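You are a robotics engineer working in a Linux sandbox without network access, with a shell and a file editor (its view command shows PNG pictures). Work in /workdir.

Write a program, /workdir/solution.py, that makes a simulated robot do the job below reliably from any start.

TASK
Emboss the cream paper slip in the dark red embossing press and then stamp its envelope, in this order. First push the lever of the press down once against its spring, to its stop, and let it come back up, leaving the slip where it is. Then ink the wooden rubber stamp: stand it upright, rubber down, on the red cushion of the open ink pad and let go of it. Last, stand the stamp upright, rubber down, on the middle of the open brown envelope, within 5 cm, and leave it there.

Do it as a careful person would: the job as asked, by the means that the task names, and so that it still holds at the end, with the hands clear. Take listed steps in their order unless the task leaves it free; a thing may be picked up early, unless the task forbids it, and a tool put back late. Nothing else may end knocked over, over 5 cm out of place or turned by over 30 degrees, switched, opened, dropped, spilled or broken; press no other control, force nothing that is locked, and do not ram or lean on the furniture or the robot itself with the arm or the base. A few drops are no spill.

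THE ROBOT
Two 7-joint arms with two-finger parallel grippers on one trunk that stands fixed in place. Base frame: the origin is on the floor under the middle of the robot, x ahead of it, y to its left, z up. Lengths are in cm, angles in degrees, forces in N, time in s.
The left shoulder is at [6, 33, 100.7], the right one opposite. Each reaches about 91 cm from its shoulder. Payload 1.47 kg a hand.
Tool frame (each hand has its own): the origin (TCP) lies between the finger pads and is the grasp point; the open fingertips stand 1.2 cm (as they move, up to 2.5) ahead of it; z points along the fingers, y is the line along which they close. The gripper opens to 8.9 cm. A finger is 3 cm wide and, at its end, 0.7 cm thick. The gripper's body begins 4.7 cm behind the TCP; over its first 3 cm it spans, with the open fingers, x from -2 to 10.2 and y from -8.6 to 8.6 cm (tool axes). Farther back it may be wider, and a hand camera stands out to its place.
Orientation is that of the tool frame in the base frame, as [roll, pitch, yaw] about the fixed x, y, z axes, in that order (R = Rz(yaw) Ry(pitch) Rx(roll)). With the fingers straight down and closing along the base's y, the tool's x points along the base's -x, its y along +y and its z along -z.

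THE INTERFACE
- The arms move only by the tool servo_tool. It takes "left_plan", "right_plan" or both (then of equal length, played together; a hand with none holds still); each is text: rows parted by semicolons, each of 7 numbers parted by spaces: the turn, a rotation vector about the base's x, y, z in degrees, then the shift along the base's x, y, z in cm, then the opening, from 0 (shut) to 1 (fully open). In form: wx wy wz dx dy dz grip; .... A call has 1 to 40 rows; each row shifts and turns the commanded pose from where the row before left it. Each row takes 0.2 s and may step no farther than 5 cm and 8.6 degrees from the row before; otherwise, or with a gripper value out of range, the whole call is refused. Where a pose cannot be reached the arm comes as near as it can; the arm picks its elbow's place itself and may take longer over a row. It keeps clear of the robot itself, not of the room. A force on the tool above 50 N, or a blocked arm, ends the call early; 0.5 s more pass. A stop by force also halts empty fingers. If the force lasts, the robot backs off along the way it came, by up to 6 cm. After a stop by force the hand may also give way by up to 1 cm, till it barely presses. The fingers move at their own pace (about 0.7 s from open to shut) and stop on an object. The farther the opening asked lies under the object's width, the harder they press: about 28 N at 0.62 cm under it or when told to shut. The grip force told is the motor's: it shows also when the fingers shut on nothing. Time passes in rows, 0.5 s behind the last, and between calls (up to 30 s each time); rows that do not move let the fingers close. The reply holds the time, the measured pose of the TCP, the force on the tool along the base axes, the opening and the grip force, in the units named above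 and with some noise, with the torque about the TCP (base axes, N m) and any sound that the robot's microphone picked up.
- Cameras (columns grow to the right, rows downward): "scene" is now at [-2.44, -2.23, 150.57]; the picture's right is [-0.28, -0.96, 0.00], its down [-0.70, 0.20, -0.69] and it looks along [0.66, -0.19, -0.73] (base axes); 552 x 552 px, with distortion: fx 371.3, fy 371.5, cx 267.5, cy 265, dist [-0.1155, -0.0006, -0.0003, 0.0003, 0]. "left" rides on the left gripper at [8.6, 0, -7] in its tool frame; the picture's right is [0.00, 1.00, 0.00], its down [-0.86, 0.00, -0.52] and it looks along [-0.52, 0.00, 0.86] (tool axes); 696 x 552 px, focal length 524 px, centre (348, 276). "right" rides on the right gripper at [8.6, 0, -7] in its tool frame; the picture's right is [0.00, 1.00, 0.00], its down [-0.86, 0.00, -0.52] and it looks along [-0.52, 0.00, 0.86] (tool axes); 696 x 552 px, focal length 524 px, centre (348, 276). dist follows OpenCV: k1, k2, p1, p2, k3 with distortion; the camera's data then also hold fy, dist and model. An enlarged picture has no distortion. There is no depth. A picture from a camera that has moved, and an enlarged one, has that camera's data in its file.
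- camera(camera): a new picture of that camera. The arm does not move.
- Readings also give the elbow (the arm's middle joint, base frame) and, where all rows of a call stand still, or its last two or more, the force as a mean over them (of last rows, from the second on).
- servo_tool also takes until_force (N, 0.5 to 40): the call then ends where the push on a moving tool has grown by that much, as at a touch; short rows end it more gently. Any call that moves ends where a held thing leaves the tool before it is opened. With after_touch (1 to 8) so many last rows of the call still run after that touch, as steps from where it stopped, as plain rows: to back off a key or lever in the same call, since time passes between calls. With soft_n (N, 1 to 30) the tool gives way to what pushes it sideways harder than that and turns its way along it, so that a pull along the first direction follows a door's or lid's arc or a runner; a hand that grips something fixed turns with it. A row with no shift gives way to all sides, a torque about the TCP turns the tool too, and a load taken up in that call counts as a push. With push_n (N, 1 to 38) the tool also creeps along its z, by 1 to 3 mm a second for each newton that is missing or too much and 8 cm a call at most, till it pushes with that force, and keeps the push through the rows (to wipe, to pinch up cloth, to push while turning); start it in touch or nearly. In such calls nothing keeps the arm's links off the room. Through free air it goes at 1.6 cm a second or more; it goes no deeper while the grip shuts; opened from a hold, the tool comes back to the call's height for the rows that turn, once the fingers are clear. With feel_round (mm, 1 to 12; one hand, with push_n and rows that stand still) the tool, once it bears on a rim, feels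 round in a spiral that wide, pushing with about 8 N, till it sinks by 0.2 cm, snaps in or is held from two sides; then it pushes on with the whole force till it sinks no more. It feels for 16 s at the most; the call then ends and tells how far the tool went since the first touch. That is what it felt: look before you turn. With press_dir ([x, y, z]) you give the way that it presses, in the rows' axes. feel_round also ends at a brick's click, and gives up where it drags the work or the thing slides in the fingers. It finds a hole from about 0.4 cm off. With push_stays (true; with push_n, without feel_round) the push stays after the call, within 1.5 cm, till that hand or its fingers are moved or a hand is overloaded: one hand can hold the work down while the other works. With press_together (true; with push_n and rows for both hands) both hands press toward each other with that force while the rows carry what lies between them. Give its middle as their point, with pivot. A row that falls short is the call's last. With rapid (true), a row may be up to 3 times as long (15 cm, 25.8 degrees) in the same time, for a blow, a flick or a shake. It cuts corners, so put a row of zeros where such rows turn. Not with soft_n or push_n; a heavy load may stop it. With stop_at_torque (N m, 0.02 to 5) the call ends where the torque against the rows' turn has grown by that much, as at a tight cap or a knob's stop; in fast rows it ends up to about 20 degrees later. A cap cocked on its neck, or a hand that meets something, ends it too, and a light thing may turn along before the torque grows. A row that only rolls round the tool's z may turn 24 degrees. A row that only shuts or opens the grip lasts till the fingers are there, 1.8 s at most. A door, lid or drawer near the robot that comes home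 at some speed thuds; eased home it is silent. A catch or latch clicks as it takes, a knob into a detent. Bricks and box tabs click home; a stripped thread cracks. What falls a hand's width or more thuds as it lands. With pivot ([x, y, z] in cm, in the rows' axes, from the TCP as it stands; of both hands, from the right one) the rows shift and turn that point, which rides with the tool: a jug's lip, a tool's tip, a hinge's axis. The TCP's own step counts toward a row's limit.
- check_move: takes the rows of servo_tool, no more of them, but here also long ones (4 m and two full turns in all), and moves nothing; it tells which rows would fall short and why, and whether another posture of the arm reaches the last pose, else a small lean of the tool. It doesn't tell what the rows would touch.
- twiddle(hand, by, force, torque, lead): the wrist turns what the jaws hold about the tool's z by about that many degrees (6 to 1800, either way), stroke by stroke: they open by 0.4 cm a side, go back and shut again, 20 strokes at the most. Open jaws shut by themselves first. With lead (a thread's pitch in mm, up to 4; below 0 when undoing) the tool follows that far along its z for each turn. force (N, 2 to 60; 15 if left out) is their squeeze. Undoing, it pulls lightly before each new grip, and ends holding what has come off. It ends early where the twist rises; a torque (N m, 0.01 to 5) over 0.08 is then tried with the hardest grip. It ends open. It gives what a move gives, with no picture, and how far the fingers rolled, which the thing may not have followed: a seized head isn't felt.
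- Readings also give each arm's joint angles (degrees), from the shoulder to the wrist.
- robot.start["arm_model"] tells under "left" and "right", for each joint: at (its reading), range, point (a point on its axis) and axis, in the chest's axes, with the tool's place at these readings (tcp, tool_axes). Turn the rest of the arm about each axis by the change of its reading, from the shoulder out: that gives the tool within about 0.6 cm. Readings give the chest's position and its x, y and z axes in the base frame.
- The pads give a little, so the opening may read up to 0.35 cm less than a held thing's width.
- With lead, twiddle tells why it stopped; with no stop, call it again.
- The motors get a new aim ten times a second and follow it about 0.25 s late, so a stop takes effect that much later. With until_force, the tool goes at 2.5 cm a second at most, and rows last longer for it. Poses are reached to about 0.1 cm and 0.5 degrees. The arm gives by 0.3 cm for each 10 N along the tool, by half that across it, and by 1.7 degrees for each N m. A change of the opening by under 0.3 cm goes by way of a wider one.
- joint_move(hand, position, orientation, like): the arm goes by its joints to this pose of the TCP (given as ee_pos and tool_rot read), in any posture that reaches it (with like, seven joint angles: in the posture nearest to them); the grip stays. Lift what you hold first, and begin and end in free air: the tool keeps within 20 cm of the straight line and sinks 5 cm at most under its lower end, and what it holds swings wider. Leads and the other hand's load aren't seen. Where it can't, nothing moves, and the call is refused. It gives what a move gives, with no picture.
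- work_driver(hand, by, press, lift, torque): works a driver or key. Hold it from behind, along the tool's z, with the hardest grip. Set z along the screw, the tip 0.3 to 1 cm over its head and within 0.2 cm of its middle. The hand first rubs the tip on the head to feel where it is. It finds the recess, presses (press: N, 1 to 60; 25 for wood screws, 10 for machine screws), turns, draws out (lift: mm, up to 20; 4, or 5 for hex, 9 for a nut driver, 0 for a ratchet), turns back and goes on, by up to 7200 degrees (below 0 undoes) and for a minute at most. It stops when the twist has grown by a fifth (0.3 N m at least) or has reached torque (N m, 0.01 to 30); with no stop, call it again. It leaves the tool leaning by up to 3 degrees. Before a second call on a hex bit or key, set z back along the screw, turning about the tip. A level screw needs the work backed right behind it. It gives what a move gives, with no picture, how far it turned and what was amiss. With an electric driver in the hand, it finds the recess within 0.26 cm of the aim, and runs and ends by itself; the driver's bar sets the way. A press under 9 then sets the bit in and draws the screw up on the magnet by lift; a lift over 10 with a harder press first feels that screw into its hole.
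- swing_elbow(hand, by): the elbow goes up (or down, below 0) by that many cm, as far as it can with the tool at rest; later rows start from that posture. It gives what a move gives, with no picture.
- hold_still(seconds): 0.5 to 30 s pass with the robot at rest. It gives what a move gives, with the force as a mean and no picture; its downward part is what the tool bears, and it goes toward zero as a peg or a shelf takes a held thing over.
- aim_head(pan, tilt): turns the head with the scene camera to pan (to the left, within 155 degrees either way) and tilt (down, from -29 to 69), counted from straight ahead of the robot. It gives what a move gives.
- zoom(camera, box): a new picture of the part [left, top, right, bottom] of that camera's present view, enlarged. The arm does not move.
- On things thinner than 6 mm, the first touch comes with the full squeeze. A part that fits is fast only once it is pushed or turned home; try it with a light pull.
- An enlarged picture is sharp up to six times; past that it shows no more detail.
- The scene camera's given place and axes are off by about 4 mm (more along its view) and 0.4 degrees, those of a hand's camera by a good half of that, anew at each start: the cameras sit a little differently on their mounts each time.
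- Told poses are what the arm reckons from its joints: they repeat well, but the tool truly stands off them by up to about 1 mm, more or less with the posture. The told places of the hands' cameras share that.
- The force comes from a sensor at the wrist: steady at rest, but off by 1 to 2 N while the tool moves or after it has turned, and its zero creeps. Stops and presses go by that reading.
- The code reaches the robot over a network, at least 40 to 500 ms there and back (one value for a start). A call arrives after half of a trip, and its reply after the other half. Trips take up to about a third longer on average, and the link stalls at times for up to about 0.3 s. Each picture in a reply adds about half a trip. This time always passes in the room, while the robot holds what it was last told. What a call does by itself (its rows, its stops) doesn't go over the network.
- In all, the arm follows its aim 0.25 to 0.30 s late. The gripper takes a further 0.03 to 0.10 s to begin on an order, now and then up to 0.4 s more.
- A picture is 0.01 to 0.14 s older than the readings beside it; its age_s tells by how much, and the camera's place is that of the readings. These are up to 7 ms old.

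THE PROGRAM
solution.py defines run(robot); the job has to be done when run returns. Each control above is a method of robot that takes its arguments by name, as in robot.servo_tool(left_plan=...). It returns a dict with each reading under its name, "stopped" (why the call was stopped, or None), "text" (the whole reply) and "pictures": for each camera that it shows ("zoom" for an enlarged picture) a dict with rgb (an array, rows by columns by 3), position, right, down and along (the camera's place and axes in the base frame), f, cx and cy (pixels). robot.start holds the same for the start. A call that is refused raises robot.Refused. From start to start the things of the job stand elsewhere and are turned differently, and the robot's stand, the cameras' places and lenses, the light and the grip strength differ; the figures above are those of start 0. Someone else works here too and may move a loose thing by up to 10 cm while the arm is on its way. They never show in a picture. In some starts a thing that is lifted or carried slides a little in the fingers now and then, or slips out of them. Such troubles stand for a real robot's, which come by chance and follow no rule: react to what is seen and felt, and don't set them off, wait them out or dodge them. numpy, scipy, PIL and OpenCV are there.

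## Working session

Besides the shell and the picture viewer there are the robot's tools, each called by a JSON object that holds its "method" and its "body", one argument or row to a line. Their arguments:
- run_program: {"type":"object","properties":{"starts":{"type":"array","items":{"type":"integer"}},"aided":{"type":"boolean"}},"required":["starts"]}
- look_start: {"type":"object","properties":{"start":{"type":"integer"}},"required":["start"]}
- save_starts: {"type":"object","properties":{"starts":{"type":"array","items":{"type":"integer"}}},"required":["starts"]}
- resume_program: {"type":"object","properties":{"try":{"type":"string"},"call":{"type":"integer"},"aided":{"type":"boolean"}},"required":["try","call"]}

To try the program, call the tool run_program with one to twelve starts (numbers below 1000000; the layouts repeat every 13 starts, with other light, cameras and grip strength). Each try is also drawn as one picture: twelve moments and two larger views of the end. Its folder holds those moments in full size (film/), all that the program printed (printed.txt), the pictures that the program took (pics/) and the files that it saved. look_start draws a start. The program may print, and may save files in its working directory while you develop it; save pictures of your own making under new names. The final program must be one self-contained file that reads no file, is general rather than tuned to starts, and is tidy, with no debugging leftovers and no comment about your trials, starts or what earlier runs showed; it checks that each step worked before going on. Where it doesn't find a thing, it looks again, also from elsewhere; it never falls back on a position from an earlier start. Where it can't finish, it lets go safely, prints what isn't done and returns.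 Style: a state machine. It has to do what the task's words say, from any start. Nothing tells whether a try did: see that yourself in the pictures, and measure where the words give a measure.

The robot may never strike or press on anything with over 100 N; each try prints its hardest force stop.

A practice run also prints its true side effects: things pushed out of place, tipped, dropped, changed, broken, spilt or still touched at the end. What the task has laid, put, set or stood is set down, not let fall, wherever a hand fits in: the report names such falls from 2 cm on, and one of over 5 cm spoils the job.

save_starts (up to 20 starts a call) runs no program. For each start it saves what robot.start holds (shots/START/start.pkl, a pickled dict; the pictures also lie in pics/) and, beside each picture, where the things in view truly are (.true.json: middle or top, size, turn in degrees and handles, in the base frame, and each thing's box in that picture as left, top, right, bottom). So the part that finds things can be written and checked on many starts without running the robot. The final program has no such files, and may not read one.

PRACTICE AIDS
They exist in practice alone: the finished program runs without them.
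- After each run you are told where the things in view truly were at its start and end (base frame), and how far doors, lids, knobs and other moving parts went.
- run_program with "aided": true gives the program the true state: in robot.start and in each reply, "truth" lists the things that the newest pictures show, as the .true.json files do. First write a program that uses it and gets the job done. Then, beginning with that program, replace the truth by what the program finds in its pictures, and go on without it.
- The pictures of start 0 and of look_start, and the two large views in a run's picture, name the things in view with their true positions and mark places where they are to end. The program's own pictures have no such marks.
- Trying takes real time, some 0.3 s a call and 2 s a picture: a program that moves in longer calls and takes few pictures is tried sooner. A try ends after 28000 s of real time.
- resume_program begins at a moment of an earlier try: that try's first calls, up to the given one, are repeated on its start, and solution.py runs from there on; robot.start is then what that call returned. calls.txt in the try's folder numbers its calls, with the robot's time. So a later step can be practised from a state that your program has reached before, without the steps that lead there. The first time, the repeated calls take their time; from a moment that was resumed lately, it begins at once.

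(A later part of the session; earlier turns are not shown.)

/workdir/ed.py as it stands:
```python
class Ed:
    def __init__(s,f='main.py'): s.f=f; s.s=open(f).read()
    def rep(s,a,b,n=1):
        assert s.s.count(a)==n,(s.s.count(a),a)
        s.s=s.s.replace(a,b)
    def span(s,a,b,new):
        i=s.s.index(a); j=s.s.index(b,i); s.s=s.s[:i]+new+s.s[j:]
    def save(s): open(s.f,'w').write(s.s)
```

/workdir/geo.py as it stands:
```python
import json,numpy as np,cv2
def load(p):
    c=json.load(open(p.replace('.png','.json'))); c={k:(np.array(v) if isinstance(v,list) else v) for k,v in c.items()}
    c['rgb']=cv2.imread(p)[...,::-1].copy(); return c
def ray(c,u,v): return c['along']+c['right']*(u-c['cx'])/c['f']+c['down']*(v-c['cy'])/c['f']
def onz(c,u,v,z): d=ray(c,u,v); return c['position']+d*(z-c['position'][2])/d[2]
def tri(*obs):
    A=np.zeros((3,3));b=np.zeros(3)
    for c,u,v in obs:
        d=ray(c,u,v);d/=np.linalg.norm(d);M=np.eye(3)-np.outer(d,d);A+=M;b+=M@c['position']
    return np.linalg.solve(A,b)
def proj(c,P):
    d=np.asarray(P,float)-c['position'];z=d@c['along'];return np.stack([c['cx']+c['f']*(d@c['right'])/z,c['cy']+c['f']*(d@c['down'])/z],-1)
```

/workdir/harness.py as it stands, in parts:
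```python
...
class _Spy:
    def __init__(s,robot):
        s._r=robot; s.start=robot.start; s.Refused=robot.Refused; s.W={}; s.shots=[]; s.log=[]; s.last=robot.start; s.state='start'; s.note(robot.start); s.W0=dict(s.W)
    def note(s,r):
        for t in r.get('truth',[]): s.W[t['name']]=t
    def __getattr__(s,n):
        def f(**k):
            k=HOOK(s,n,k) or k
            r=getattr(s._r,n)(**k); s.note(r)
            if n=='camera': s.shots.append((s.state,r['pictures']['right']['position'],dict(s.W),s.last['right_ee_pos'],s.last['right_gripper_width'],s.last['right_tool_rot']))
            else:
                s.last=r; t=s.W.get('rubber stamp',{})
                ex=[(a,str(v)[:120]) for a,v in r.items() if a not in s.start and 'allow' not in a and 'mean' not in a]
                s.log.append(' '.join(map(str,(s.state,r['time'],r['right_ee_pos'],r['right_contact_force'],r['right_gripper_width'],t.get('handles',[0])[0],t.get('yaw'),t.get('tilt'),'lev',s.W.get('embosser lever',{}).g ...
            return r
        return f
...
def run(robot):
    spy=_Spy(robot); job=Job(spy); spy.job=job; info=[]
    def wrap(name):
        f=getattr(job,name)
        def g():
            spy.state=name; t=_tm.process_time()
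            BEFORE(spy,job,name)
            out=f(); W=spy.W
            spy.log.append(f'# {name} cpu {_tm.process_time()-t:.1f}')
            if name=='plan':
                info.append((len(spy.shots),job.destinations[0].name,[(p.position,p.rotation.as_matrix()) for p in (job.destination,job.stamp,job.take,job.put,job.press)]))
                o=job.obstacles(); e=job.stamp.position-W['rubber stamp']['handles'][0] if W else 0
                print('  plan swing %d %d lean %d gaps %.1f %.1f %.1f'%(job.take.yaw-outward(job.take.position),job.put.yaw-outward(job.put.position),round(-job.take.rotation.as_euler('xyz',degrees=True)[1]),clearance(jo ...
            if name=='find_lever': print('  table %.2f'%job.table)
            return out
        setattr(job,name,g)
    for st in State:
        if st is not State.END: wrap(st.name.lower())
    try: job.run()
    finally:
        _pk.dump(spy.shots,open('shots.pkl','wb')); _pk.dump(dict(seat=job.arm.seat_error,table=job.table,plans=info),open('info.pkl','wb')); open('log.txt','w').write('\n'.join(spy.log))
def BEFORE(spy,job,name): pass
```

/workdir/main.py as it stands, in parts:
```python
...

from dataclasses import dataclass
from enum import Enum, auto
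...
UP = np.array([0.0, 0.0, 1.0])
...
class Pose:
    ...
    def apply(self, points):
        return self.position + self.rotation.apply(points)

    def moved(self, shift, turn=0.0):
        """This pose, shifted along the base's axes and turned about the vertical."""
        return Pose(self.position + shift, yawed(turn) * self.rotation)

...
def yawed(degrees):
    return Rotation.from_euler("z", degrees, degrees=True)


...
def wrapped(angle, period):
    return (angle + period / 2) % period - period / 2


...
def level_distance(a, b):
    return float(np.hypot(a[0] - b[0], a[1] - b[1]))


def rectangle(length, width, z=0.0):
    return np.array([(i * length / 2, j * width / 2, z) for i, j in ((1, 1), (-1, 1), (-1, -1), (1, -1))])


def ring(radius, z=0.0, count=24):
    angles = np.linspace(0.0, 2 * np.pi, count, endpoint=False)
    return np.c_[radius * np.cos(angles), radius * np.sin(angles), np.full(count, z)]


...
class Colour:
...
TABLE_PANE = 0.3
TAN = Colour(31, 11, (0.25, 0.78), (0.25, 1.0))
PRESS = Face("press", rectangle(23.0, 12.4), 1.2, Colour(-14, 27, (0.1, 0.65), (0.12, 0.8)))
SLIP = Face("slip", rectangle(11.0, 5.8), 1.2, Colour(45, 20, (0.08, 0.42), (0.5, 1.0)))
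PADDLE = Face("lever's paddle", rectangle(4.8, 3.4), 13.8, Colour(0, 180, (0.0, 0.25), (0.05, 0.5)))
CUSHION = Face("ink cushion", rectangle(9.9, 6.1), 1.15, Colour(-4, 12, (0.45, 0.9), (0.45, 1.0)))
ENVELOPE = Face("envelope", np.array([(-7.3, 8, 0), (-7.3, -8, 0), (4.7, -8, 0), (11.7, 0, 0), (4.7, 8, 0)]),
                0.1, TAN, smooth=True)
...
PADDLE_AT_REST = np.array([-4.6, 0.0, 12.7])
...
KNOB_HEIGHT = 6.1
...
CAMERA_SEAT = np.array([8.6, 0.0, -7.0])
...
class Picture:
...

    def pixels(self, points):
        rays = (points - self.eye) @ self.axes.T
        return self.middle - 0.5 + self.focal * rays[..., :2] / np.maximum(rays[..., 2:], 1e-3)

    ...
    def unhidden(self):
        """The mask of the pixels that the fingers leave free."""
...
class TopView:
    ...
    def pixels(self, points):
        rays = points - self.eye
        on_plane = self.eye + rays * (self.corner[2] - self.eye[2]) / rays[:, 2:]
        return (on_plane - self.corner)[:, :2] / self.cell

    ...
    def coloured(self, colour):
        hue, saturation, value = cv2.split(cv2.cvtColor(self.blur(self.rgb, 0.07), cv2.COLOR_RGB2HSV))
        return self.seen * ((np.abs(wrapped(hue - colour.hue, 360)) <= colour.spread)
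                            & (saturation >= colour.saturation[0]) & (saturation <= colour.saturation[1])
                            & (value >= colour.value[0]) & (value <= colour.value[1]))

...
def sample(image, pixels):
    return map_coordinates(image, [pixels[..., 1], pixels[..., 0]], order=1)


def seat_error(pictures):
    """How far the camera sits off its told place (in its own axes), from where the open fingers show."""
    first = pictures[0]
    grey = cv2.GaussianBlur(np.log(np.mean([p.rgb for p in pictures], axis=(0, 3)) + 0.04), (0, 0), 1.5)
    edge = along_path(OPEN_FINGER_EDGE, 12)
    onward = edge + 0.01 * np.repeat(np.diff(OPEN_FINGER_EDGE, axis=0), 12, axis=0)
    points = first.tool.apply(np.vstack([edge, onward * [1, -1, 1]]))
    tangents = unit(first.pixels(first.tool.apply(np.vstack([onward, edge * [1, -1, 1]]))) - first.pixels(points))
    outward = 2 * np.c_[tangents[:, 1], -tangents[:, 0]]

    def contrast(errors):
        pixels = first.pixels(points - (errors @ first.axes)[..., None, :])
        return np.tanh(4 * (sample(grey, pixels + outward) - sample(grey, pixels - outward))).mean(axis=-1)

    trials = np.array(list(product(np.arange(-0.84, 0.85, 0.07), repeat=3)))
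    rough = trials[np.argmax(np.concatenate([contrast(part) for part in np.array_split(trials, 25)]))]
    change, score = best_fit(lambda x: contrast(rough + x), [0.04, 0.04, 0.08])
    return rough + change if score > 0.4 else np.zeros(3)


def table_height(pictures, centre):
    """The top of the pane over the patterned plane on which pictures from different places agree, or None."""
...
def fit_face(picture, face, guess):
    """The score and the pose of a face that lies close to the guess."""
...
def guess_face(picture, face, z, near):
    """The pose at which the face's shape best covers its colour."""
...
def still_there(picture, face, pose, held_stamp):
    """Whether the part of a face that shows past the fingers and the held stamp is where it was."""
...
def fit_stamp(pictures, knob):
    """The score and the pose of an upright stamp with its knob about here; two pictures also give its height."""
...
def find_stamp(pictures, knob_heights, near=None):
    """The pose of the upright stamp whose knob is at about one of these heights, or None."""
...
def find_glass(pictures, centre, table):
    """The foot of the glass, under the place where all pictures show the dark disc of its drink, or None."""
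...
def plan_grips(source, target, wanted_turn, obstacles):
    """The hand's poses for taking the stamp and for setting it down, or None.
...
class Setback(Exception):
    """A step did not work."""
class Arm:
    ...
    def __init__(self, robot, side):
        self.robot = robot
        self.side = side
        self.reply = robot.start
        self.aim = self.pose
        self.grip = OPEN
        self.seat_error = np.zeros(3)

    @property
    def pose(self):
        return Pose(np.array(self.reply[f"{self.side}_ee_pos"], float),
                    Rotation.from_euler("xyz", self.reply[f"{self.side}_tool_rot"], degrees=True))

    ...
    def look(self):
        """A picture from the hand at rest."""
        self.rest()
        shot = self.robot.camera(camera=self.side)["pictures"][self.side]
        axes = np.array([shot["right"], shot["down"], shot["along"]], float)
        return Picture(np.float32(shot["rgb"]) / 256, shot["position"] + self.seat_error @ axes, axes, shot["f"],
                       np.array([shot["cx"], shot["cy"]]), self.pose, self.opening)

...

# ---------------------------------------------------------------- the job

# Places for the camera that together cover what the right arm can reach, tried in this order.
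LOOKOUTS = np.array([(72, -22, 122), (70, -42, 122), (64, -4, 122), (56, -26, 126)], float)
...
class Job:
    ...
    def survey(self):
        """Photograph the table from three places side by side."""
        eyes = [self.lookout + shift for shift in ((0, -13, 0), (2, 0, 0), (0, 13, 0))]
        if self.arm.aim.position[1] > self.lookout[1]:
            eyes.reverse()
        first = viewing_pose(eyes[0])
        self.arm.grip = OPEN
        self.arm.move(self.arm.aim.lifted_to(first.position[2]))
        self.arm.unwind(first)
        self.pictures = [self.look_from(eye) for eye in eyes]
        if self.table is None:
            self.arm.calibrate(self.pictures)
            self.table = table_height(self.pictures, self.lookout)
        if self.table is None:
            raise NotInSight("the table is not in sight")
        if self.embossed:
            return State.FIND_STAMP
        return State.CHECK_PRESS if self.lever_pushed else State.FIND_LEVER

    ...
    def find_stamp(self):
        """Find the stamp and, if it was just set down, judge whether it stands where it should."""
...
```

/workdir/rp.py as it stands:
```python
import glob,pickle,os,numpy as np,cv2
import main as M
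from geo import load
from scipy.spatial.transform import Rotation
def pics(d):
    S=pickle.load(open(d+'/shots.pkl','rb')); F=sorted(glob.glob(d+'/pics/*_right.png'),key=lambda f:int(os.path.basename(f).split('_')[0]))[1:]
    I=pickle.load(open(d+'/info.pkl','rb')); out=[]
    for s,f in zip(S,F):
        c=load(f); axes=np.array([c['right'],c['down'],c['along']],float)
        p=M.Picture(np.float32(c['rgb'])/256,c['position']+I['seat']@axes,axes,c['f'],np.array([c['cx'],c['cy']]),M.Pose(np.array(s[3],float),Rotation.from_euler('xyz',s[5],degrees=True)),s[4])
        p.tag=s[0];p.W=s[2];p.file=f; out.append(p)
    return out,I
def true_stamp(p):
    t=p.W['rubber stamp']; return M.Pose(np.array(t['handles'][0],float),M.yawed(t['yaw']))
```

View /workdir/v/a.png

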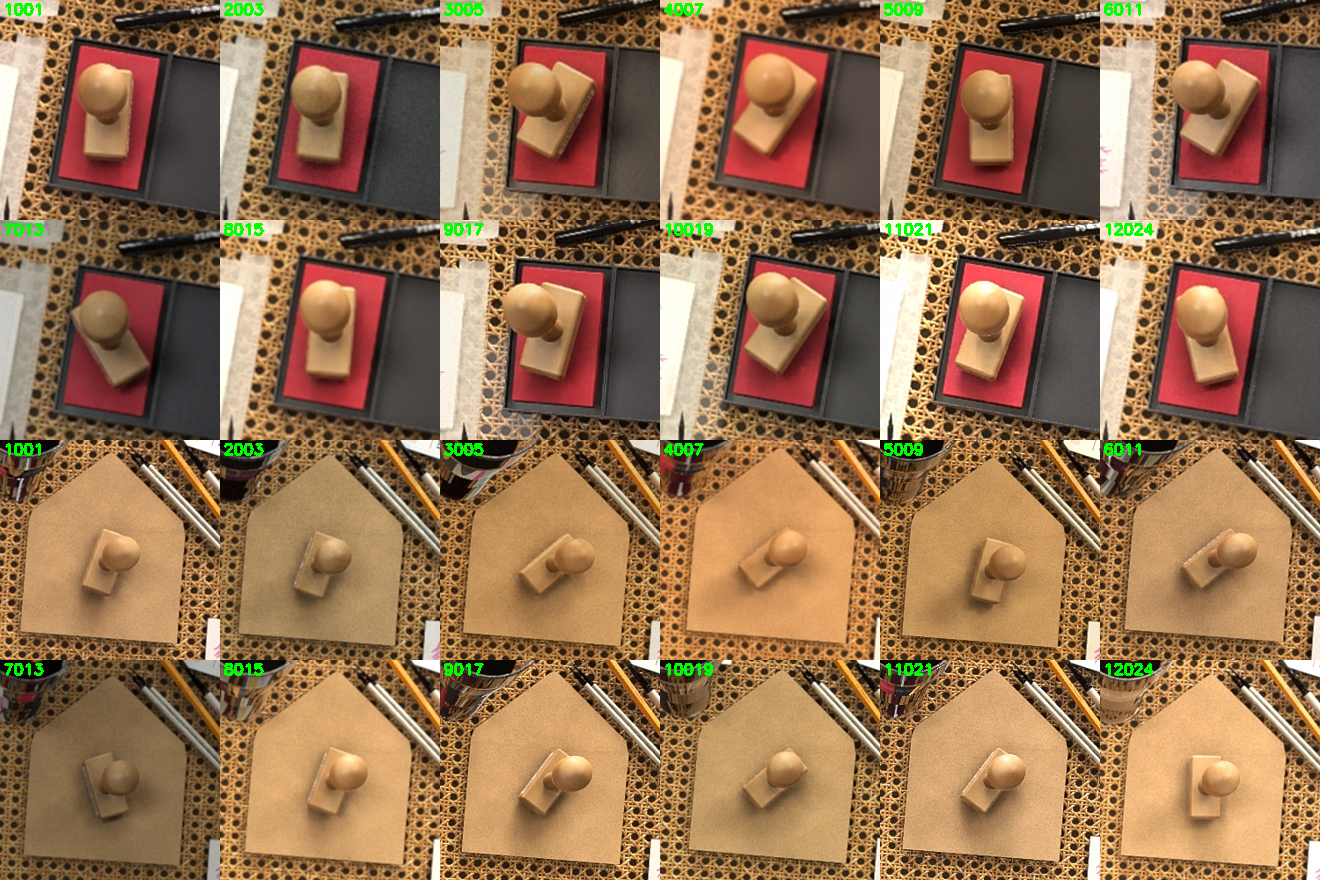

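```bash
cd /workdir && nproc && cat > margins.py <<'EOF'
import sys,glob,os,numpy as np,cv2
from multiprocessing import Pool
import main as M
from main import *
from geo import load
cv2.setNumThreads(1)
CT=np.array([[0,1,0],[-0.8572,0,-0.515],[-0.515,0,0.8572]])
OP=[8.87]*9+[6.07,6.07,3.07]+[8.87]*4+[6.07,6.07,3.07]+[8.87]*3
def raw(d,aug=None):
    F=sorted(glob.glob(d+'/pics/*_right.png'),key=lambda f:int(os.path.basename(f).split('_')[0]))[1:]
    if len(F)!=22: return None
    out=[]
    for f,o in zip(F,OP):
        c=load(f); axes=np.array([c['right'],c['down'],c['along']],float); R=Rotation.from_matrix(axes.T@CT)
        rgb=c['rgb'] if aug is None else aug(c['rgb'])
        out.append(Picture(np.float32(rgb)/256,c['position'],axes,c['f'],np.array([c['cx'],c['cy']]),Pose(c['position']-R.apply(CAMERA_SEAT),R),o))
    return out
def mkaug(gain=(1,1,1),blur=0,noise=0):
    rng=np.random.default_rng(0)
    def f(im):
        x=np.float32(im)*np.float32(gain)
        if blur: x=cv2.GaussianBlur(x,(0,0),blur)
        return np.uint8(np.clip(x+noise*rng.standard_normal(x.shape),0,255))
    return f
AUG=dict(none=None,warm=mkaug((1.08,1,.9)),cold=mkaug((.92,1,1.1)),green=mkaug((.96,1.05,.96)),pink=mkaug((1.03,.95,1.03)),dark=mkaug((.75,)*3),bright=mkaug((1.22,)*3),blur=mkaug(blur=1.0),noise=mkaug(noise=7))
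def one(a):
    d,aug=a; P=raw(d,AUG[aug])
    if P is None: return None
    n=int(d.split('start')[-1]); dy={2:-5,5:-5,8:-5,9:5}.get(n%13,0); r={}
    if hasattr(M,'colour_gain'):
        g=colour_gain(P[:3])
        for p in P: p.rgb=np.minimum(p.rgb*g,1)
    e=seat_error(P[:3]); r['seat']=float(e.any())
    for p in P: p.eye=p.eye+e@p.axes
    T=table_height(P[:3],LOOKOUTS[0]); r['table']=0 if T is None else 1-abs(T-75); T=T or 75
    def face(pp,f,xy,near=None):
        fits=[fit_face(p,f,guess_face(p,f,T+f.height,near)) for p in pp]; s,pose=max(fits,key=lambda x:x[0])
        return (s if level_distance(pose.position,(xy[0],xy[1]+dy))<.8 else -s),pose
    r['press'],pr=face(P[:3],PRESS,(65,-10)); pr=Pose(np.array([65,-10+dy,T+1.2]),yawed(0))
    r['plate'],_=fit_face(P[3],PRESS,pr)
    r['paddle']=min(fit_face(p,PADDLE,Pose(pr.apply(PADDLE_AT_REST),pr.rotation))[0] for p in P[3:5])
    r['slip']=face([P[3],*P[:3]],SLIP,(64.2,-10),pr.position)[0]
    r['slip2']=face([P[4]],SLIP,(64.2,-10),pr.position)[0]
    r['cush'],cu=face(P[5:8],CUSHION,(84,-4)); r['cush2']=face(P[12:15],CUSHION,(84,-4))[0]
    r['env'],en=face(P[12:15],ENVELOPE,(81.6,-34)); r['env2']=face(P[19:],ENVELOPE,(81.6,-34))[0]
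    for k,i in (('st0',5),('st1',12),('st2',19)):
        s=find_stamp(P[i:i+3],T+KNOB_HEIGHT+np.array([0,CUSHION.height]))
        r[k]=0 if s is None else fit_stamp(P[i:i+3],s.position)[0]
        if i<19:
            g=find_glass(P[i:i+3],LOOKOUTS[0],T); r['gl'+k[2]]=0 if g is None else 1-level_distance(g,(90.3,-24.1+dy))/5
            r[k+'n']=0 if s is None else min(fit_stamp([p],s.position)[0] for p in P[i+3:i+6])
            p=P[i+6]
            r['still'+k[2]]=0 if s is None else float(still_there(p,*((CUSHION,cu) if i==5 else (ENVELOPE,en)),Pose(p.tool.position+.4*UP,yawed(s.yaw+p.tool.yaw-P[i+5].tool.yaw))))
    return n,r
if __name__=='__main__':
    D=sorted(sum((glob.glob(p) for p in sys.argv[1].split(',')),[]))
    with Pool(os.cpu_count()) as pool:
        for aug in sys.argv[2:]:
            R=[x for x in pool.map(one,[(d,aug) for d in D],1) if x]
            print(aug,len(R),' '.join('%s %.2f(%d)/%.2f'%(k,*min((r[k],n) for n,r in R),np.median([r[k] for n,r in R])) for k in R[0][1]),flush=True)
EOF
time OMP_NUM_THREADS=1 OPENBLAS_NUM_THREADS=1 python3 margins.py 'runs/009_*,runs/010_*' none
```

```text
2
none 23 seat 1.00(26)/1.00 table 0.85(26)/0.96 press 0.80(5009)/0.84 plate 0.81(28)/0.82 paddle 0.54(4007)/0.77 slip 0.61(7013)/0.70 slip2 0.50(7013)/0.61 cush 0.76(7013)/0.85 cush2 0.52(7013)/0.70 env 0.69(7013)/0.81 env2 0.67(28)/0.81 st0 0.54(3005)/0.66 gl0 0.75(28)/0.82 st0n 0.57(35)/0.61 still0 1.00(26)/1.00 st1 0.71(35)/0.76 gl1 0.75(28)/0.86 st1n 0.76(29)/0.79 still1 1.00(26)/1.00 st2 0.60(12024)/0.65
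real	3m10.390s
user	6m4.925s
sys	0m4.281s
```

```bash
cd /workdir && (OMP_NUM_THREADS=1 OPENBLAS_NUM_THREADS=1 nohup python3 margins.py 'runs/010_*' warm cold green pink dark bright blur noise > v/margins1.txt 2>&1 &) ; sleep 570; cat v/margins1.txt
```

```text
warm 12 seat 1.00(1001)/1.00 table 0.88(9017)/0.97 press 0.73(10019)/0.81 plate 0.64(4007)/0.80 paddle 0.00(3005)/0.27 slip -0.25(3005)/0.64 slip2 -0.11(4007)/0.53 cush 0.79(7013)/0.87 cush2 0.57(7013)/0.76 env 0.69(7013)/0.81 env2 0.71(7013)/0.81 st0 0.54(3005)/0.65 gl0 0.74(10019)/0.82 st0n 0.57(11021)/0.60 still0 1.00(1001)/1.00 st1 0.74(1001)/0.76 gl1 0.76(10019)/0.84 st1n 0.77(7013)/0.79 still1 1.00(1001)/1.00 st2 0.59(12024)/0.62
cold 12 seat 1.00(1001)/1.00 table 0.87(6011)/0.97 press 0.73(7013)/0.84 plate 0.65(7013)/0.83 paddle 0.73(7013)/0.80 slip -0.25(2003)/0.69 slip2 -0.29(12024)/0.59 cush 0.67(7013)/0.82 cush2 0.44(7013)/0.69 env 0.70(7013)/0.81 env2 0.71(4007)/0.81 st0 0.54(3005)/0.64 gl0 0.76(4007)/0.84 st0n 0.56(10019)/0.61 still0 1.00(1001)/1.00 st1 0.71(7013)/0.75 gl1 0.76(4007)/0.87 st1n 0.76(7013)/0.78 still1 1.00(1001)/1.00 st2 0.58(12024)/0.63
green 12 seat 1.00(1001)/1.00 table 0.87(6011)/0.97 press 0.55(5009)/0.76 plate 0.46(5009)/0.69 paddle 0.52(4007)/0.77 slip -0.28(2003)/0.67 slip2 -0.54(8015)/0.55 cush 0.71(7013)/0.84 cush2 0.48(7013)/0.70 env -0.17(2003)/0.81 env2 -0.19(7013)/0.79 st0 0.48(2003)/0.63 gl0 0.76(4007)/0.84 st0n 0.49(2003)/0.59 still0 1.00(1001)/1.00 st1 0.55(10019)/0.72 gl1 0.76(4007)/0.86 st1n 0.57(2003)/0.76 still1 0.00(2003)/1.00 st2 0.46(7013)/0.61
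pink 12 seat 1.00(1001)/1.00 table 0.87(6011)/0.97 press 0.82(1001)/0.84 plate 0.84(9017)/0.86 paddle 0.53(4007)/0.77 slip -0.07(6011)/0.46 slip2 -0.31(7013)/0.45 cush 0.77(7013)/0.86 cush2 0.55(7013)/0.75 env 0.70(7013)/0.81 env2 0.71(7013)/0.81 st0 0.54(3005)/0.65 gl0 0.76(4007)/0.82 st0n 0.56(10019)/0.61 still0 1.00(1001)/1.00 st1 0.71(1001)/0.75 gl1 0.76(4007)/0.84 st1n 0.77(7013)/0.80 still1 1.00(1001)/1.00 st2 0.61(12024)/0.64
dark 12 seat 1.00(1001)/1.00 table 0.87(6011)/0.97 press 0.81(5009)/0.84 plate 0.80(4007)/0.83 paddle 0.51(4007)/0.75 slip 0.33(7013)/0.66 slip2 -0.45(1001)/0.52 cush 0.43(7013)/0.77 cush2 -0.05(7013)/0.57 env 0.67(4007)/0.79 env2 0.68(4007)/0.79 st0 0.53(3005)/0.65 gl0 0.82(10019)/0.87 st0n 0.56(10019)/0.61 still0 0.00(7013)/1.00 st1 0.74(1001)/0.76 gl1 0.81(2003)/0.87 st1n 0.77(7013)/0.79 still1 1.00(1001)/1.00 st2 0.59(12024)/0.62
```

```bash
cd /workdir && sleep 280; tail -n +6 v/margins1.txt
```

```text
bright 12 seat 1.00(1001)/1.00 table 0.92(8015)/0.97 press 0.81(5009)/0.84 plate 0.81(4007)/0.83 paddle 0.54(4007)/0.77 slip 0.49(11021)/0.70 slip2 0.47(12024)/0.61 cush 0.79(7013)/0.88 cush2 0.45(4007)/0.80 env 0.71(8015)/0.81 env2 0.57(12024)/0.81 st0 0.54(3005)/0.62 gl0 0.74(10019)/0.82 st0n 0.52(11021)/0.60 still0 1.00(1001)/1.00 st1 0.63(11021)/0.73 gl1 0.76(10019)/0.84 st1n 0.64(4007)/0.77 still1 0.00(11021)/1.00 st2 0.54(12024)/0.62
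blur 12 seat 1.00(1001)/1.00 table 0.87(6011)/0.97 press 0.80(3005)/0.84 plate 0.79(4007)/0.83 paddle 0.51(4007)/0.76 slip 0.60(7013)/0.70 slip2 0.49(7013)/0.60 cush 0.72(7013)/0.85 cush2 0.50(7013)/0.74 env 0.57(7013)/0.64 env2 0.58(7013)/0.64 st0 0.54(3005)/0.64 gl0 0.76(10019)/0.82 st0n 0.32(10019)/0.59 still0 1.00(1001)/1.00 st1 0.72(7013)/0.75 gl1 0.76(10019)/0.84 st1n 0.77(6011)/0.79 still1 1.00(1001)/1.00 st2 0.57(12024)/0.59
noise 12 seat 1.00(1001)/1.00 table 0.87(6011)/0.97 press 0.79(5009)/0.83 plate 0.78(4007)/0.83 paddle 0.44(4007)/0.77 slip 0.60(7013)/0.69 slip2 0.50(7013)/0.60 cush 0.75(7013)/0.85 cush2 0.51(7013)/0.74 env 0.71(7013)/0.81 env2 0.72(4007)/0.80 st0 0.52(3005)/0.65 gl0 0.76(4007)/0.84 st0n 0.54(7013)/0.61 still0 1.00(1001)/1.00 st1 0.73(9017)/0.75 gl1 0.76(4007)/0.84 st1n 0.76(7013)/0.79 still1 1.00(1001)/1.00 st2 0.58(12024)/0.61
```

```bash
cd /workdir && cat > t9.py <<'EOF'
from margins import *
np.set_printoptions(precision=2,suppress=True,linewidth=200)
def col(p,pts):
    px=p.pixels(np.array(pts,float)); return np.median([sample(cv2.GaussianBlur(p.rgb[...,k],(0,0),1.5),px) for k in range(3)],axis=1)
def hsv(c): 
    h=cv2.cvtColor(np.float32(c)[None,None],cv2.COLOR_RGB2HSV)[0,0]; h[0]=wrapped(h[0],360); return h
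def ref(P):
    px=np.vstack([cv2.GaussianBlur(p.rgb,(0,0),8)[::4,::4][p.unhidden[::4,::4]>0] for p in P])
    v=px.mean(axis=1,keepdims=True); return np.median(px/v,axis=0)*np.median(v)
R=[];C=[]
for d in sorted(glob.glob('runs/009_*')+glob.glob('runs/010_*')):
    P=raw(d)
    if P is None: continue
    n=int(d.split('start')[-1]); o=np.array([0,{2:-5,5:-5,8:-5,9:5}.get(n%13,0),0])
    r=ref(P[:3]); R.append(r)
    print(n,r,ref(P[19:])/r,[ (ref([p])/r) for p in P[:3]][0],'finger',np.array([ (lambda c:c[0]/c[2])(col(p,p.tool.apply([(0,4.45,-0.3),(0,-4.45,-0.3)]))) for p in (P[1],P[3],P[8],P[15])]))
    C.append([col(P[3],o+[60.4,-10,89]+ring(.9)),col(P[3],o+[66,-10,76.2]+rectangle(3,4)),col(P[3],o+[68,-10,76.2]+rectangle(8,9.5)),col(P[1],o+[84,-4,76.1]+ring(2)),col(P[1],o+[81,-34,75]+ring(4))])
R=np.array(R);C=np.array(C); m=np.median(R,0); print(m)
for k,nm in enumerate(('paddle','slip','press','cushion','env')):
    for tag,c in (('raw',C[:,k]),('wb',C[:,k]*m/R)):
        H=np.array([hsv(x) for x in c]); print(nm,tag,H.min(0),np.median(H,0),H.max(0))
EOF
python3 t9.py
```

```text
26 [0.5  0.41 0.3 ] [0.98 0.98 0.98] [1.02 1.05 1.04] finger [1.29 1.29 1.24 1.38]
27 [0.48 0.37 0.24] [1.05 1.05 1.05] [1.08 1.1  1.09] finger [1.49 1.43 1.55 1.44]
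28 [0.69 0.53 0.37] [0.98 0.97 0.96] [1.01 1.02 0.99] finger [1.44 1.4  1.48 1.51]
29 [0.5  0.39 0.3 ] [1.09 1.1  1.1 ] [1.14 1.17 1.17] finger [1.22 1.19 1.3  1.23]
30 [0.57 0.43 0.31] [0.98 0.97 0.97] [1.02 1.04 1.03] finger [1.43 1.37 1.36 1.45]
31 [0.58 0.45 0.34] [0.96 0.96 0.95] [1.09 1.1  1.08] finger [1.33 1.3  1.37 1.41]
32 [0.56 0.42 0.3 ] [0.99 0.99 0.98] [1.06 1.09 1.09] finger [1.42 1.37 1.47 1.41]
34 [0.53 0.42 0.29] [0.99 1.   0.99] [1.04 1.05 1.02] finger [1.41 1.38 1.53 1.45]
35 [0.61 0.46 0.32] [0.97 0.97 0.97] [1.09 1.11 1.11] finger [1.43 1.41 1.56 1.45]
36 [0.67 0.51 0.35] [0.92 0.91 0.9 ] [1.07 1.1  1.1 ] finger [1.47 1.45 1.57 1.47]
37 [0.55 0.45 0.33] [0.97 0.96 0.96] [1.05 1.07 1.06] finger [1.23 1.2  1.34 1.27]
1001 [0.58 0.45 0.34] [0.92 0.91 0.91] [1.13 1.17 1.18] finger [1.28 1.25 1.29 1.33]
10019 [0.56 0.45 0.32] [0.99 0.99 0.99] [1.05 1.04 1.05] finger [1.3  1.27 1.39 1.36]
11021 [0.64 0.51 0.38] [0.98 0.98 0.97] [1.07 1.1  1.11] finger [1.25 1.24 1.29 1.23]
12024 [0.63 0.49 0.36] [1.03 1.04 1.04] [0.97 0.99 0.98] finger [1.36 1.3  1.46 1.39]
2003 [0.53 0.43 0.32] [0.93 0.93 0.92] [1.08 1.11 1.11] finger [1.21 1.15 1.28 1.23]
3005 [0.57 0.43 0.29] [0.93 0.92 0.91] [1.1  1.12 1.1 ] finger [1.48 1.49 1.5  1.55]
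4007 [0.68 0.49 0.34] [1.01 1.01 1.01] [1.01 1.03 1.02] finger [1.6  1.58 1.8  1.62]
5009 [0.57 0.43 0.29] [0.95 0.95 0.95] [1.03 1.05 1.04] finger [1.53 1.51 1.48 1.55]
6011 [0.53 0.4  0.3 ] [1.03 1.04 1.04] [1.05 1.06 1.03] finger [1.32 1.26 1.35 1.33]
7013 [0.42 0.35 0.27] [0.98 0.98 0.98] [1.08 1.11 1.09] finger [1.26 1.24 1.4  1.38]
8015 [0.65 0.52 0.38] [0.97 0.96 0.96] [1.09 1.11 1.11] finger [1.31 1.29 1.42 1.36]
9017 [0.56 0.43 0.31] [1.   0.99 0.99] [1.1  1.12 1.08] finger [1.38 1.32 1.45 1.44]
[0.57 0.43 0.32]
paddle raw [-137.46    0.01    0.21] [26.77  0.1   0.27] [71.02  0.23  0.37]
paddle wb [-3.43  0.07  0.24] [17.62  0.11  0.28] [24.5   0.14  0.31]
slip raw [35.06  0.21  0.65] [40.01  0.29  0.81] [49.    0.37  0.99]
slip wb [34.11  0.26  0.74] [35.76  0.3   0.82] [46.98  0.32  0.91]
press raw [-12.49   0.31   0.33] [-4.14  0.41  0.42] [5.32 0.47 0.57]
press wb [-7.89  0.37  0.39] [-4.55  0.41  0.43] [-1.6   0.48  0.49]
cushion raw [-4.94  0.68  0.56] [-2.95  0.7   0.81] [-0.69  0.71  0.99]
cushion wb [-4.5   0.69  0.76] [-3.22  0.7   0.82] [-2.47  0.71  0.89]
env raw [29.14  0.44  0.54] [31.57  0.48  0.81] [34.51  0.55  0.98]
env wb [28.12  0.47  0.73] [29.79  0.49  0.8 ] [30.85  0.51  0.85]
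```

```bash
cd /workdir && python3 - <<'EOF'
from ed import Ed
e=Ed()
e.rep('''TAN = Colour(31, 11, (0.25, 0.78), (0.25, 1.0))''','''TABLE_RGB = np.array([0.57, 0.44, 0.32])
TAN = Colour(31, 11, (0.25, 0.78), (0.25, 1.0))''')
e.rep("Colour(-14, 27, (0.1, 0.65), (0.12, 0.8))","Colour(-10, 27, (0.1, 0.65), (0.12, 0.8))")
e.rep("Colour(45, 20, (0.08, 0.42), (0.5, 1.0))","Colour(43, 20, (0.1, 0.43), (0.45, 1.0))")
e.rep("Colour(0, 180, (0.0, 0.25), (0.05, 0.5))","Colour(0, 180, (0.0, 0.26), (0.05, 0.5))")
e.rep('''def seat_error(pictures):''','''def colour_gain(pictures):
    """The factors on red, green and blue that give the tabletop in these pictures its true colour."""
    pixels = np.vstack([cv2.GaussianBlur(p.rgb, (0, 0), 8)[::4, ::4][p.unhidden[::4, ::4] > 0] for p in pictures]) + 1e-3
    brightness = pixels.mean(axis=1, keepdims=True)
    return np.float32(TABLE_RGB / (np.median(pixels / brightness, axis=0) * np.median(brightness)))


def seat_error(pictures):''')
e.rep('''        self.seat_error = np.zeros(3)
''','''        self.seat_error = np.zeros(3)
        self.colour_gain = np.ones(3, np.float32)
''')
e.span('''        return Picture(np.float32(shot["rgb"]) / 256''','''

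# ---------------------------------------------------------------- the job''','''        return Picture(np.float32(shot["rgb"]) / 256, np.array(shot["position"], float), axes, shot["f"],
                       np.array([shot["cx"], shot["cy"]]), self.pose, self.opening
                       ).corrected(self.seat_error, self.colour_gain)

    def calibrate(self, pictures):
        """Correct the camera's place and colours, in these pictures of the table and in all later ones."""
        error, gain = seat_error(pictures), colour_gain(pictures)
        self.seat_error = self.seat_error + error
        self.colour_gain = self.colour_gain * gain
        return [picture.corrected(error, gain) for picture in pictures]
''')
e.rep('''        return Picture(np.float32(shot["rgb"]) / 256, np.array(shot["position"], float), axes, shot["f"],
                       np.array([shot["cx"], shot["cy"]]), self.pose, self.opening
                       ).corrected(self.seat_error, self.colour_gain)
''','''        picture = Picture(np.float32(shot["rgb"]) / 256, np.array(shot["position"], float), axes, shot["f"],
                          np.array([shot["cx"], shot["cy"]]), self.pose, self.opening)
        return picture.corrected(self.seat_error, self.colour_gain)
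''')
e.rep('''    def pixels(self, points):
        rays = (points - self.eye) @ self.axes.T
''','''    def corrected(self, seat_error, colour_gain):
        return replace(self, eye=self.eye + seat_error @ self.axes, rgb=self.rgb * colour_gain)

    def pixels(self, points):
        rays = (points - self.eye) @ self.axes.T
''')
e.rep("from dataclasses import dataclass","from dataclasses import dataclass, replace")
e.rep("(value <= colour.value[1]))","(np.minimum(value, 1) <= colour.value[1]))")
e.rep("            self.arm.calibrate(self.pictures)","            self.pictures = self.arm.calibrate(self.pictures)")
e.save()
m=Ed('margins.py'); m.rep("np.minimum(p.rgb*g,1)","p.rgb*g"); m.save()
EOF
(OMP_NUM_THREADS=1 OPENBLAS_NUM_THREADS=1 nohup python3 margins.py 'runs/010_*' none warm green bright dark > v/margins2.txt 2>&1 &) ; sleep 540; cat v/margins2.txt
```

```text
none 12 seat 1.00(1001)/1.00 table 0.87(6011)/0.97 press 0.85(8015)/0.85 plate 0.81(9017)/0.85 paddle 0.72(4007)/0.76 slip 0.68(2003)/0.70 slip2 0.59(9017)/0.61 cush 0.82(3005)/0.85 cush2 0.62(10019)/0.74 env 0.70(4007)/0.81 env2 0.70(4007)/0.81 st0 0.54(3005)/0.65 gl0 0.76(10019)/0.82 st0n 0.58(2003)/0.61 still0 1.00(1001)/1.00 st1 0.74(1001)/0.77 gl1 0.76(4007)/0.86 st1n 0.77(7013)/0.80 still1 1.00(1001)/1.00 st2 0.60(12024)/0.63
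warm 12 seat 1.00(1001)/1.00 table 0.87(6011)/0.97 press 0.85(8015)/0.85 plate 0.81(9017)/0.85 paddle 0.72(4007)/0.76 slip 0.59(4007)/0.69 slip2 -0.43(12024)/0.60 cush 0.82(3005)/0.85 cush2 0.61(10019)/0.74 env 0.70(4007)/0.81 env2 0.71(4007)/0.81 st0 0.54(3005)/0.64 gl0 0.76(4007)/0.82 st0n 0.57(11021)/0.60 still0 1.00(1001)/1.00 st1 0.72(4007)/0.75 gl1 0.76(4007)/0.86 st1n 0.75(4007)/0.78 still1 1.00(1001)/1.00 st2 0.58(12024)/0.63
green 12 seat 1.00(1001)/1.00 table 0.87(6011)/0.97 press 0.85(8015)/0.85 plate 0.81(9017)/0.85 paddle 0.72(4007)/0.76 slip 0.68(2003)/0.69 slip2 0.59(9017)/0.61 cush 0.82(3005)/0.85 cush2 0.62(10019)/0.74 env 0.70(4007)/0.81 env2 0.70(4007)/0.81 st0 0.54(3005)/0.65 gl0 0.76(4007)/0.82 st0n 0.55(4007)/0.60 still0 1.00(1001)/1.00 st1 0.74(1001)/0.76 gl1 0.76(10019)/0.86 st1n 0.76(7013)/0.80 still1 1.00(1001)/1.00 st2 0.60(12024)/0.63
bright 12 seat 1.00(1001)/1.00 table 0.87(6011)/0.97 press 0.84(8015)/0.85 plate 0.81(9017)/0.85 paddle 0.68(11021)/0.75 slip 0.48(4007)/0.69 slip2 0.47(4007)/0.60 cush 0.83(3005)/0.86 cush2 0.63(10019)/0.74 env 0.70(4007)/0.81 env2 0.63(4007)/0.81 st0 0.54(3005)/0.63 gl0 0.76(10019)/0.82 st0n 0.53(7013)/0.59 still0 1.00(1001)/1.00 st1 0.65(4007)/0.74 gl1 0.76(10019)/0.84 st1n 0.64(4007)/0.77 still1 1.00(1001)/1.00 st2 0.54(12024)/0.62
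dark 12 seat 1.00(1001)/1.00 table 0.87(6011)/0.97 press 0.85(8015)/0.85 plate 0.81(9017)/0.85 paddle 0.72(4007)/0.76 slip 0.68(2003)/0.70 slip2 0.59(9017)/0.61 cush 0.82(3005)/0.85 cush2 0.61(10019)/0.73 env 0.70(4007)/0.81 env2 0.70(4007)/0.81 st0 0.54(3005)/0.65 gl0 0.76(4007)/0.82 st0n 0.58(2003)/0.61 still0 1.00(1001)/1.00 st1 0.74(9017)/0.76 gl1 0.76(4007)/0.86 st1n 0.77(7013)/0.80 still1 1.00(1001)/1.00 st2 0.60(12024)/0.63
```

```bash
cd /workdir && python3 - <<'EOF'
from ed import Ed
e=Ed()
e.rep("Colour(43, 20, (0.1, 0.43), (0.45, 1.0))","Colour(58, 35, (0.08, 0.43), (0.45, 1.0))")
e.rep('''        if not self.lever_pushed:
            raise Setback("the lever's stop was not felt")
''','''        self.pictures = []
        if not self.lever_pushed:
            raise Setback("the lever's stop was not felt")
''')
e.rep("def plan_grips(source, target, wanted_turn, obstacles):","def plan_grips(source, target, wanted_turn, keenness, obstacles):")
e.rep('''    Both lean alike, so that the stamp stays upright. Their headings differ by the wanted turn
    (None: any) as far as the arm's reach and the room around the hand allow.
''','''    Both lean alike, so that the stamp stays upright. Their headings differ by about the wanted turn;
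    the keenness (0 to 1) weighs that against the arm's reach and the room around the hand.
''')
e.rep("askew = 0.0 if wanted_turn is None else abs(wrapped(put.yaw - take.yaw - wanted_turn, 180))","askew = abs(wrapped(put.yaw - take.yaw - wanted_turn, 180))")
e.rep("cost = max(0.0, askew - 8) + strain","cost = keenness * max(0.0, askew - 8) + strain")
e.rep('''        grips = plan_grips(source, target, self.destination.yaw - self.stamp.yaw if face is CUSHION else None, obstacles)
''','''        keenness = 0.7 ** self.setbacks if face is CUSHION else 0.0
        grips = plan_grips(source, target, self.destination.yaw - self.stamp.yaw, keenness, obstacles)
''')
e.save()
EOF
cat > faults.py <<'EOF'

_LAY=np.array([(70.8,-34),(77,-21.1),(70.3,-40.2),(72,-27.1),(70.6,-30.8),(71.8,-39.1),(81.2,-18.6),(75.9,-23.4),(81,-24.9),(77.7,-16),(79.2,-21.5),(78.8,-21.7),(81.4,-20.6)])
def _fault(s):
    if not hasattr(s,'fault'):
        s.fault=list(FAULTS.get(int(np.argmin(np.linalg.norm(_LAY-s.W0['rubber stamp']['centre'][:2],axis=1))),[])); print('  FAULT',s.fault)
    return s.fault[0] if s.fault else ('',None)
def HOOK(s,n,k):
    f=_fault(s)
    if f[0]=='drop' and s.state=='carry' and n=='servo_tool' and s.job.destinations[0].name[0]==f[1]:
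        rows=k['right_plan'].split('; ')
        if len(rows)>5:
            i=int(f[2]*(len(rows)-1)); rows+=['0 0 0 0 0 0 0']*4
            for j in (i,i+1): rows[j]=rows[j].rsplit(' ',1)[0]+' 0.5'
            s.force_stop='the held thing has left the tool'
            return dict(k,right_plan='; '.join(rows[:i+3]+['0 0 0 0 0 0 0']*2))
def BEFORE(s,job,name):
    f=_fault(s)
    if f[0]=='stamp' and name=='grasp' and job.destinations[0].name[0]==f[1]:
        d=np.array([*f[2],0.]); job.stamp,job.take,job.route[0]=(p.moved(d) for p in (job.stamp,job.take,job.route[0])); s.fault.pop(0)
    if f[0]=='dest' and name=='grasp' and job.destinations[0].name[0]==f[1]:
        d=np.array([*f[2],0.]); job.destination,job.put,job.route[2]=(p.moved(d) for p in (job.destination,job.put,job.route[2])); s.fault.pop(0)
EOF
python3 - <<'EOF'
from ed import Ed
h=Ed('/workdir/harness.py')
h.rep("r=getattr(s._r,n)(**k); s.note(r)\n","r=getattr(s._r,n)(**k); s.note(r)\n            if s.force_stop: r['stopped']=s.force_stop; s.force_stop=None; s.fault.pop(0); t=s.W['rubber stamp']; print('  dropped ->',t['centre'],t['tilt'],r['right_gripper_width'])\n")
h.rep("s.state='start';","s.state='start'; s.force_stop=None;")
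h.rep("    def __getattr__(s,n):\n","    def __getattr__(s,n):\n        if n=='fault': raise AttributeError(n)\n")
h.rep("seat=job.arm.seat_error,","seat=job.arm.seat_error,gain=job.arm.colour_gain,")
h.rep("            if name=='find_lever': print('  table %.2f'%job.table)\n","")
h.save()
r=Ed('/workdir/rp.py'); r.rep("np.float32(c['rgb'])/256,","np.float32(c['rgb'])/256*I.get('gain',1),"); r.save()
EOF
(cat main.py harness.py faults.py; echo "FAULTS={0:[('drop','i',.25),('drop','e',.5)],1:[('drop','i',.45)],7:[('drop','i',.7)],3:[('stamp','i',(3,4)),('dest','i',(0,-3)),('dest','e',(-4,4))],10:[('drop','e',.15)],4:[('dest','i',(-6,-5)),('stamp','e',(-1.5,0)),('drop','e',.9)]}") > solution.py
```

```text
(no output)
```

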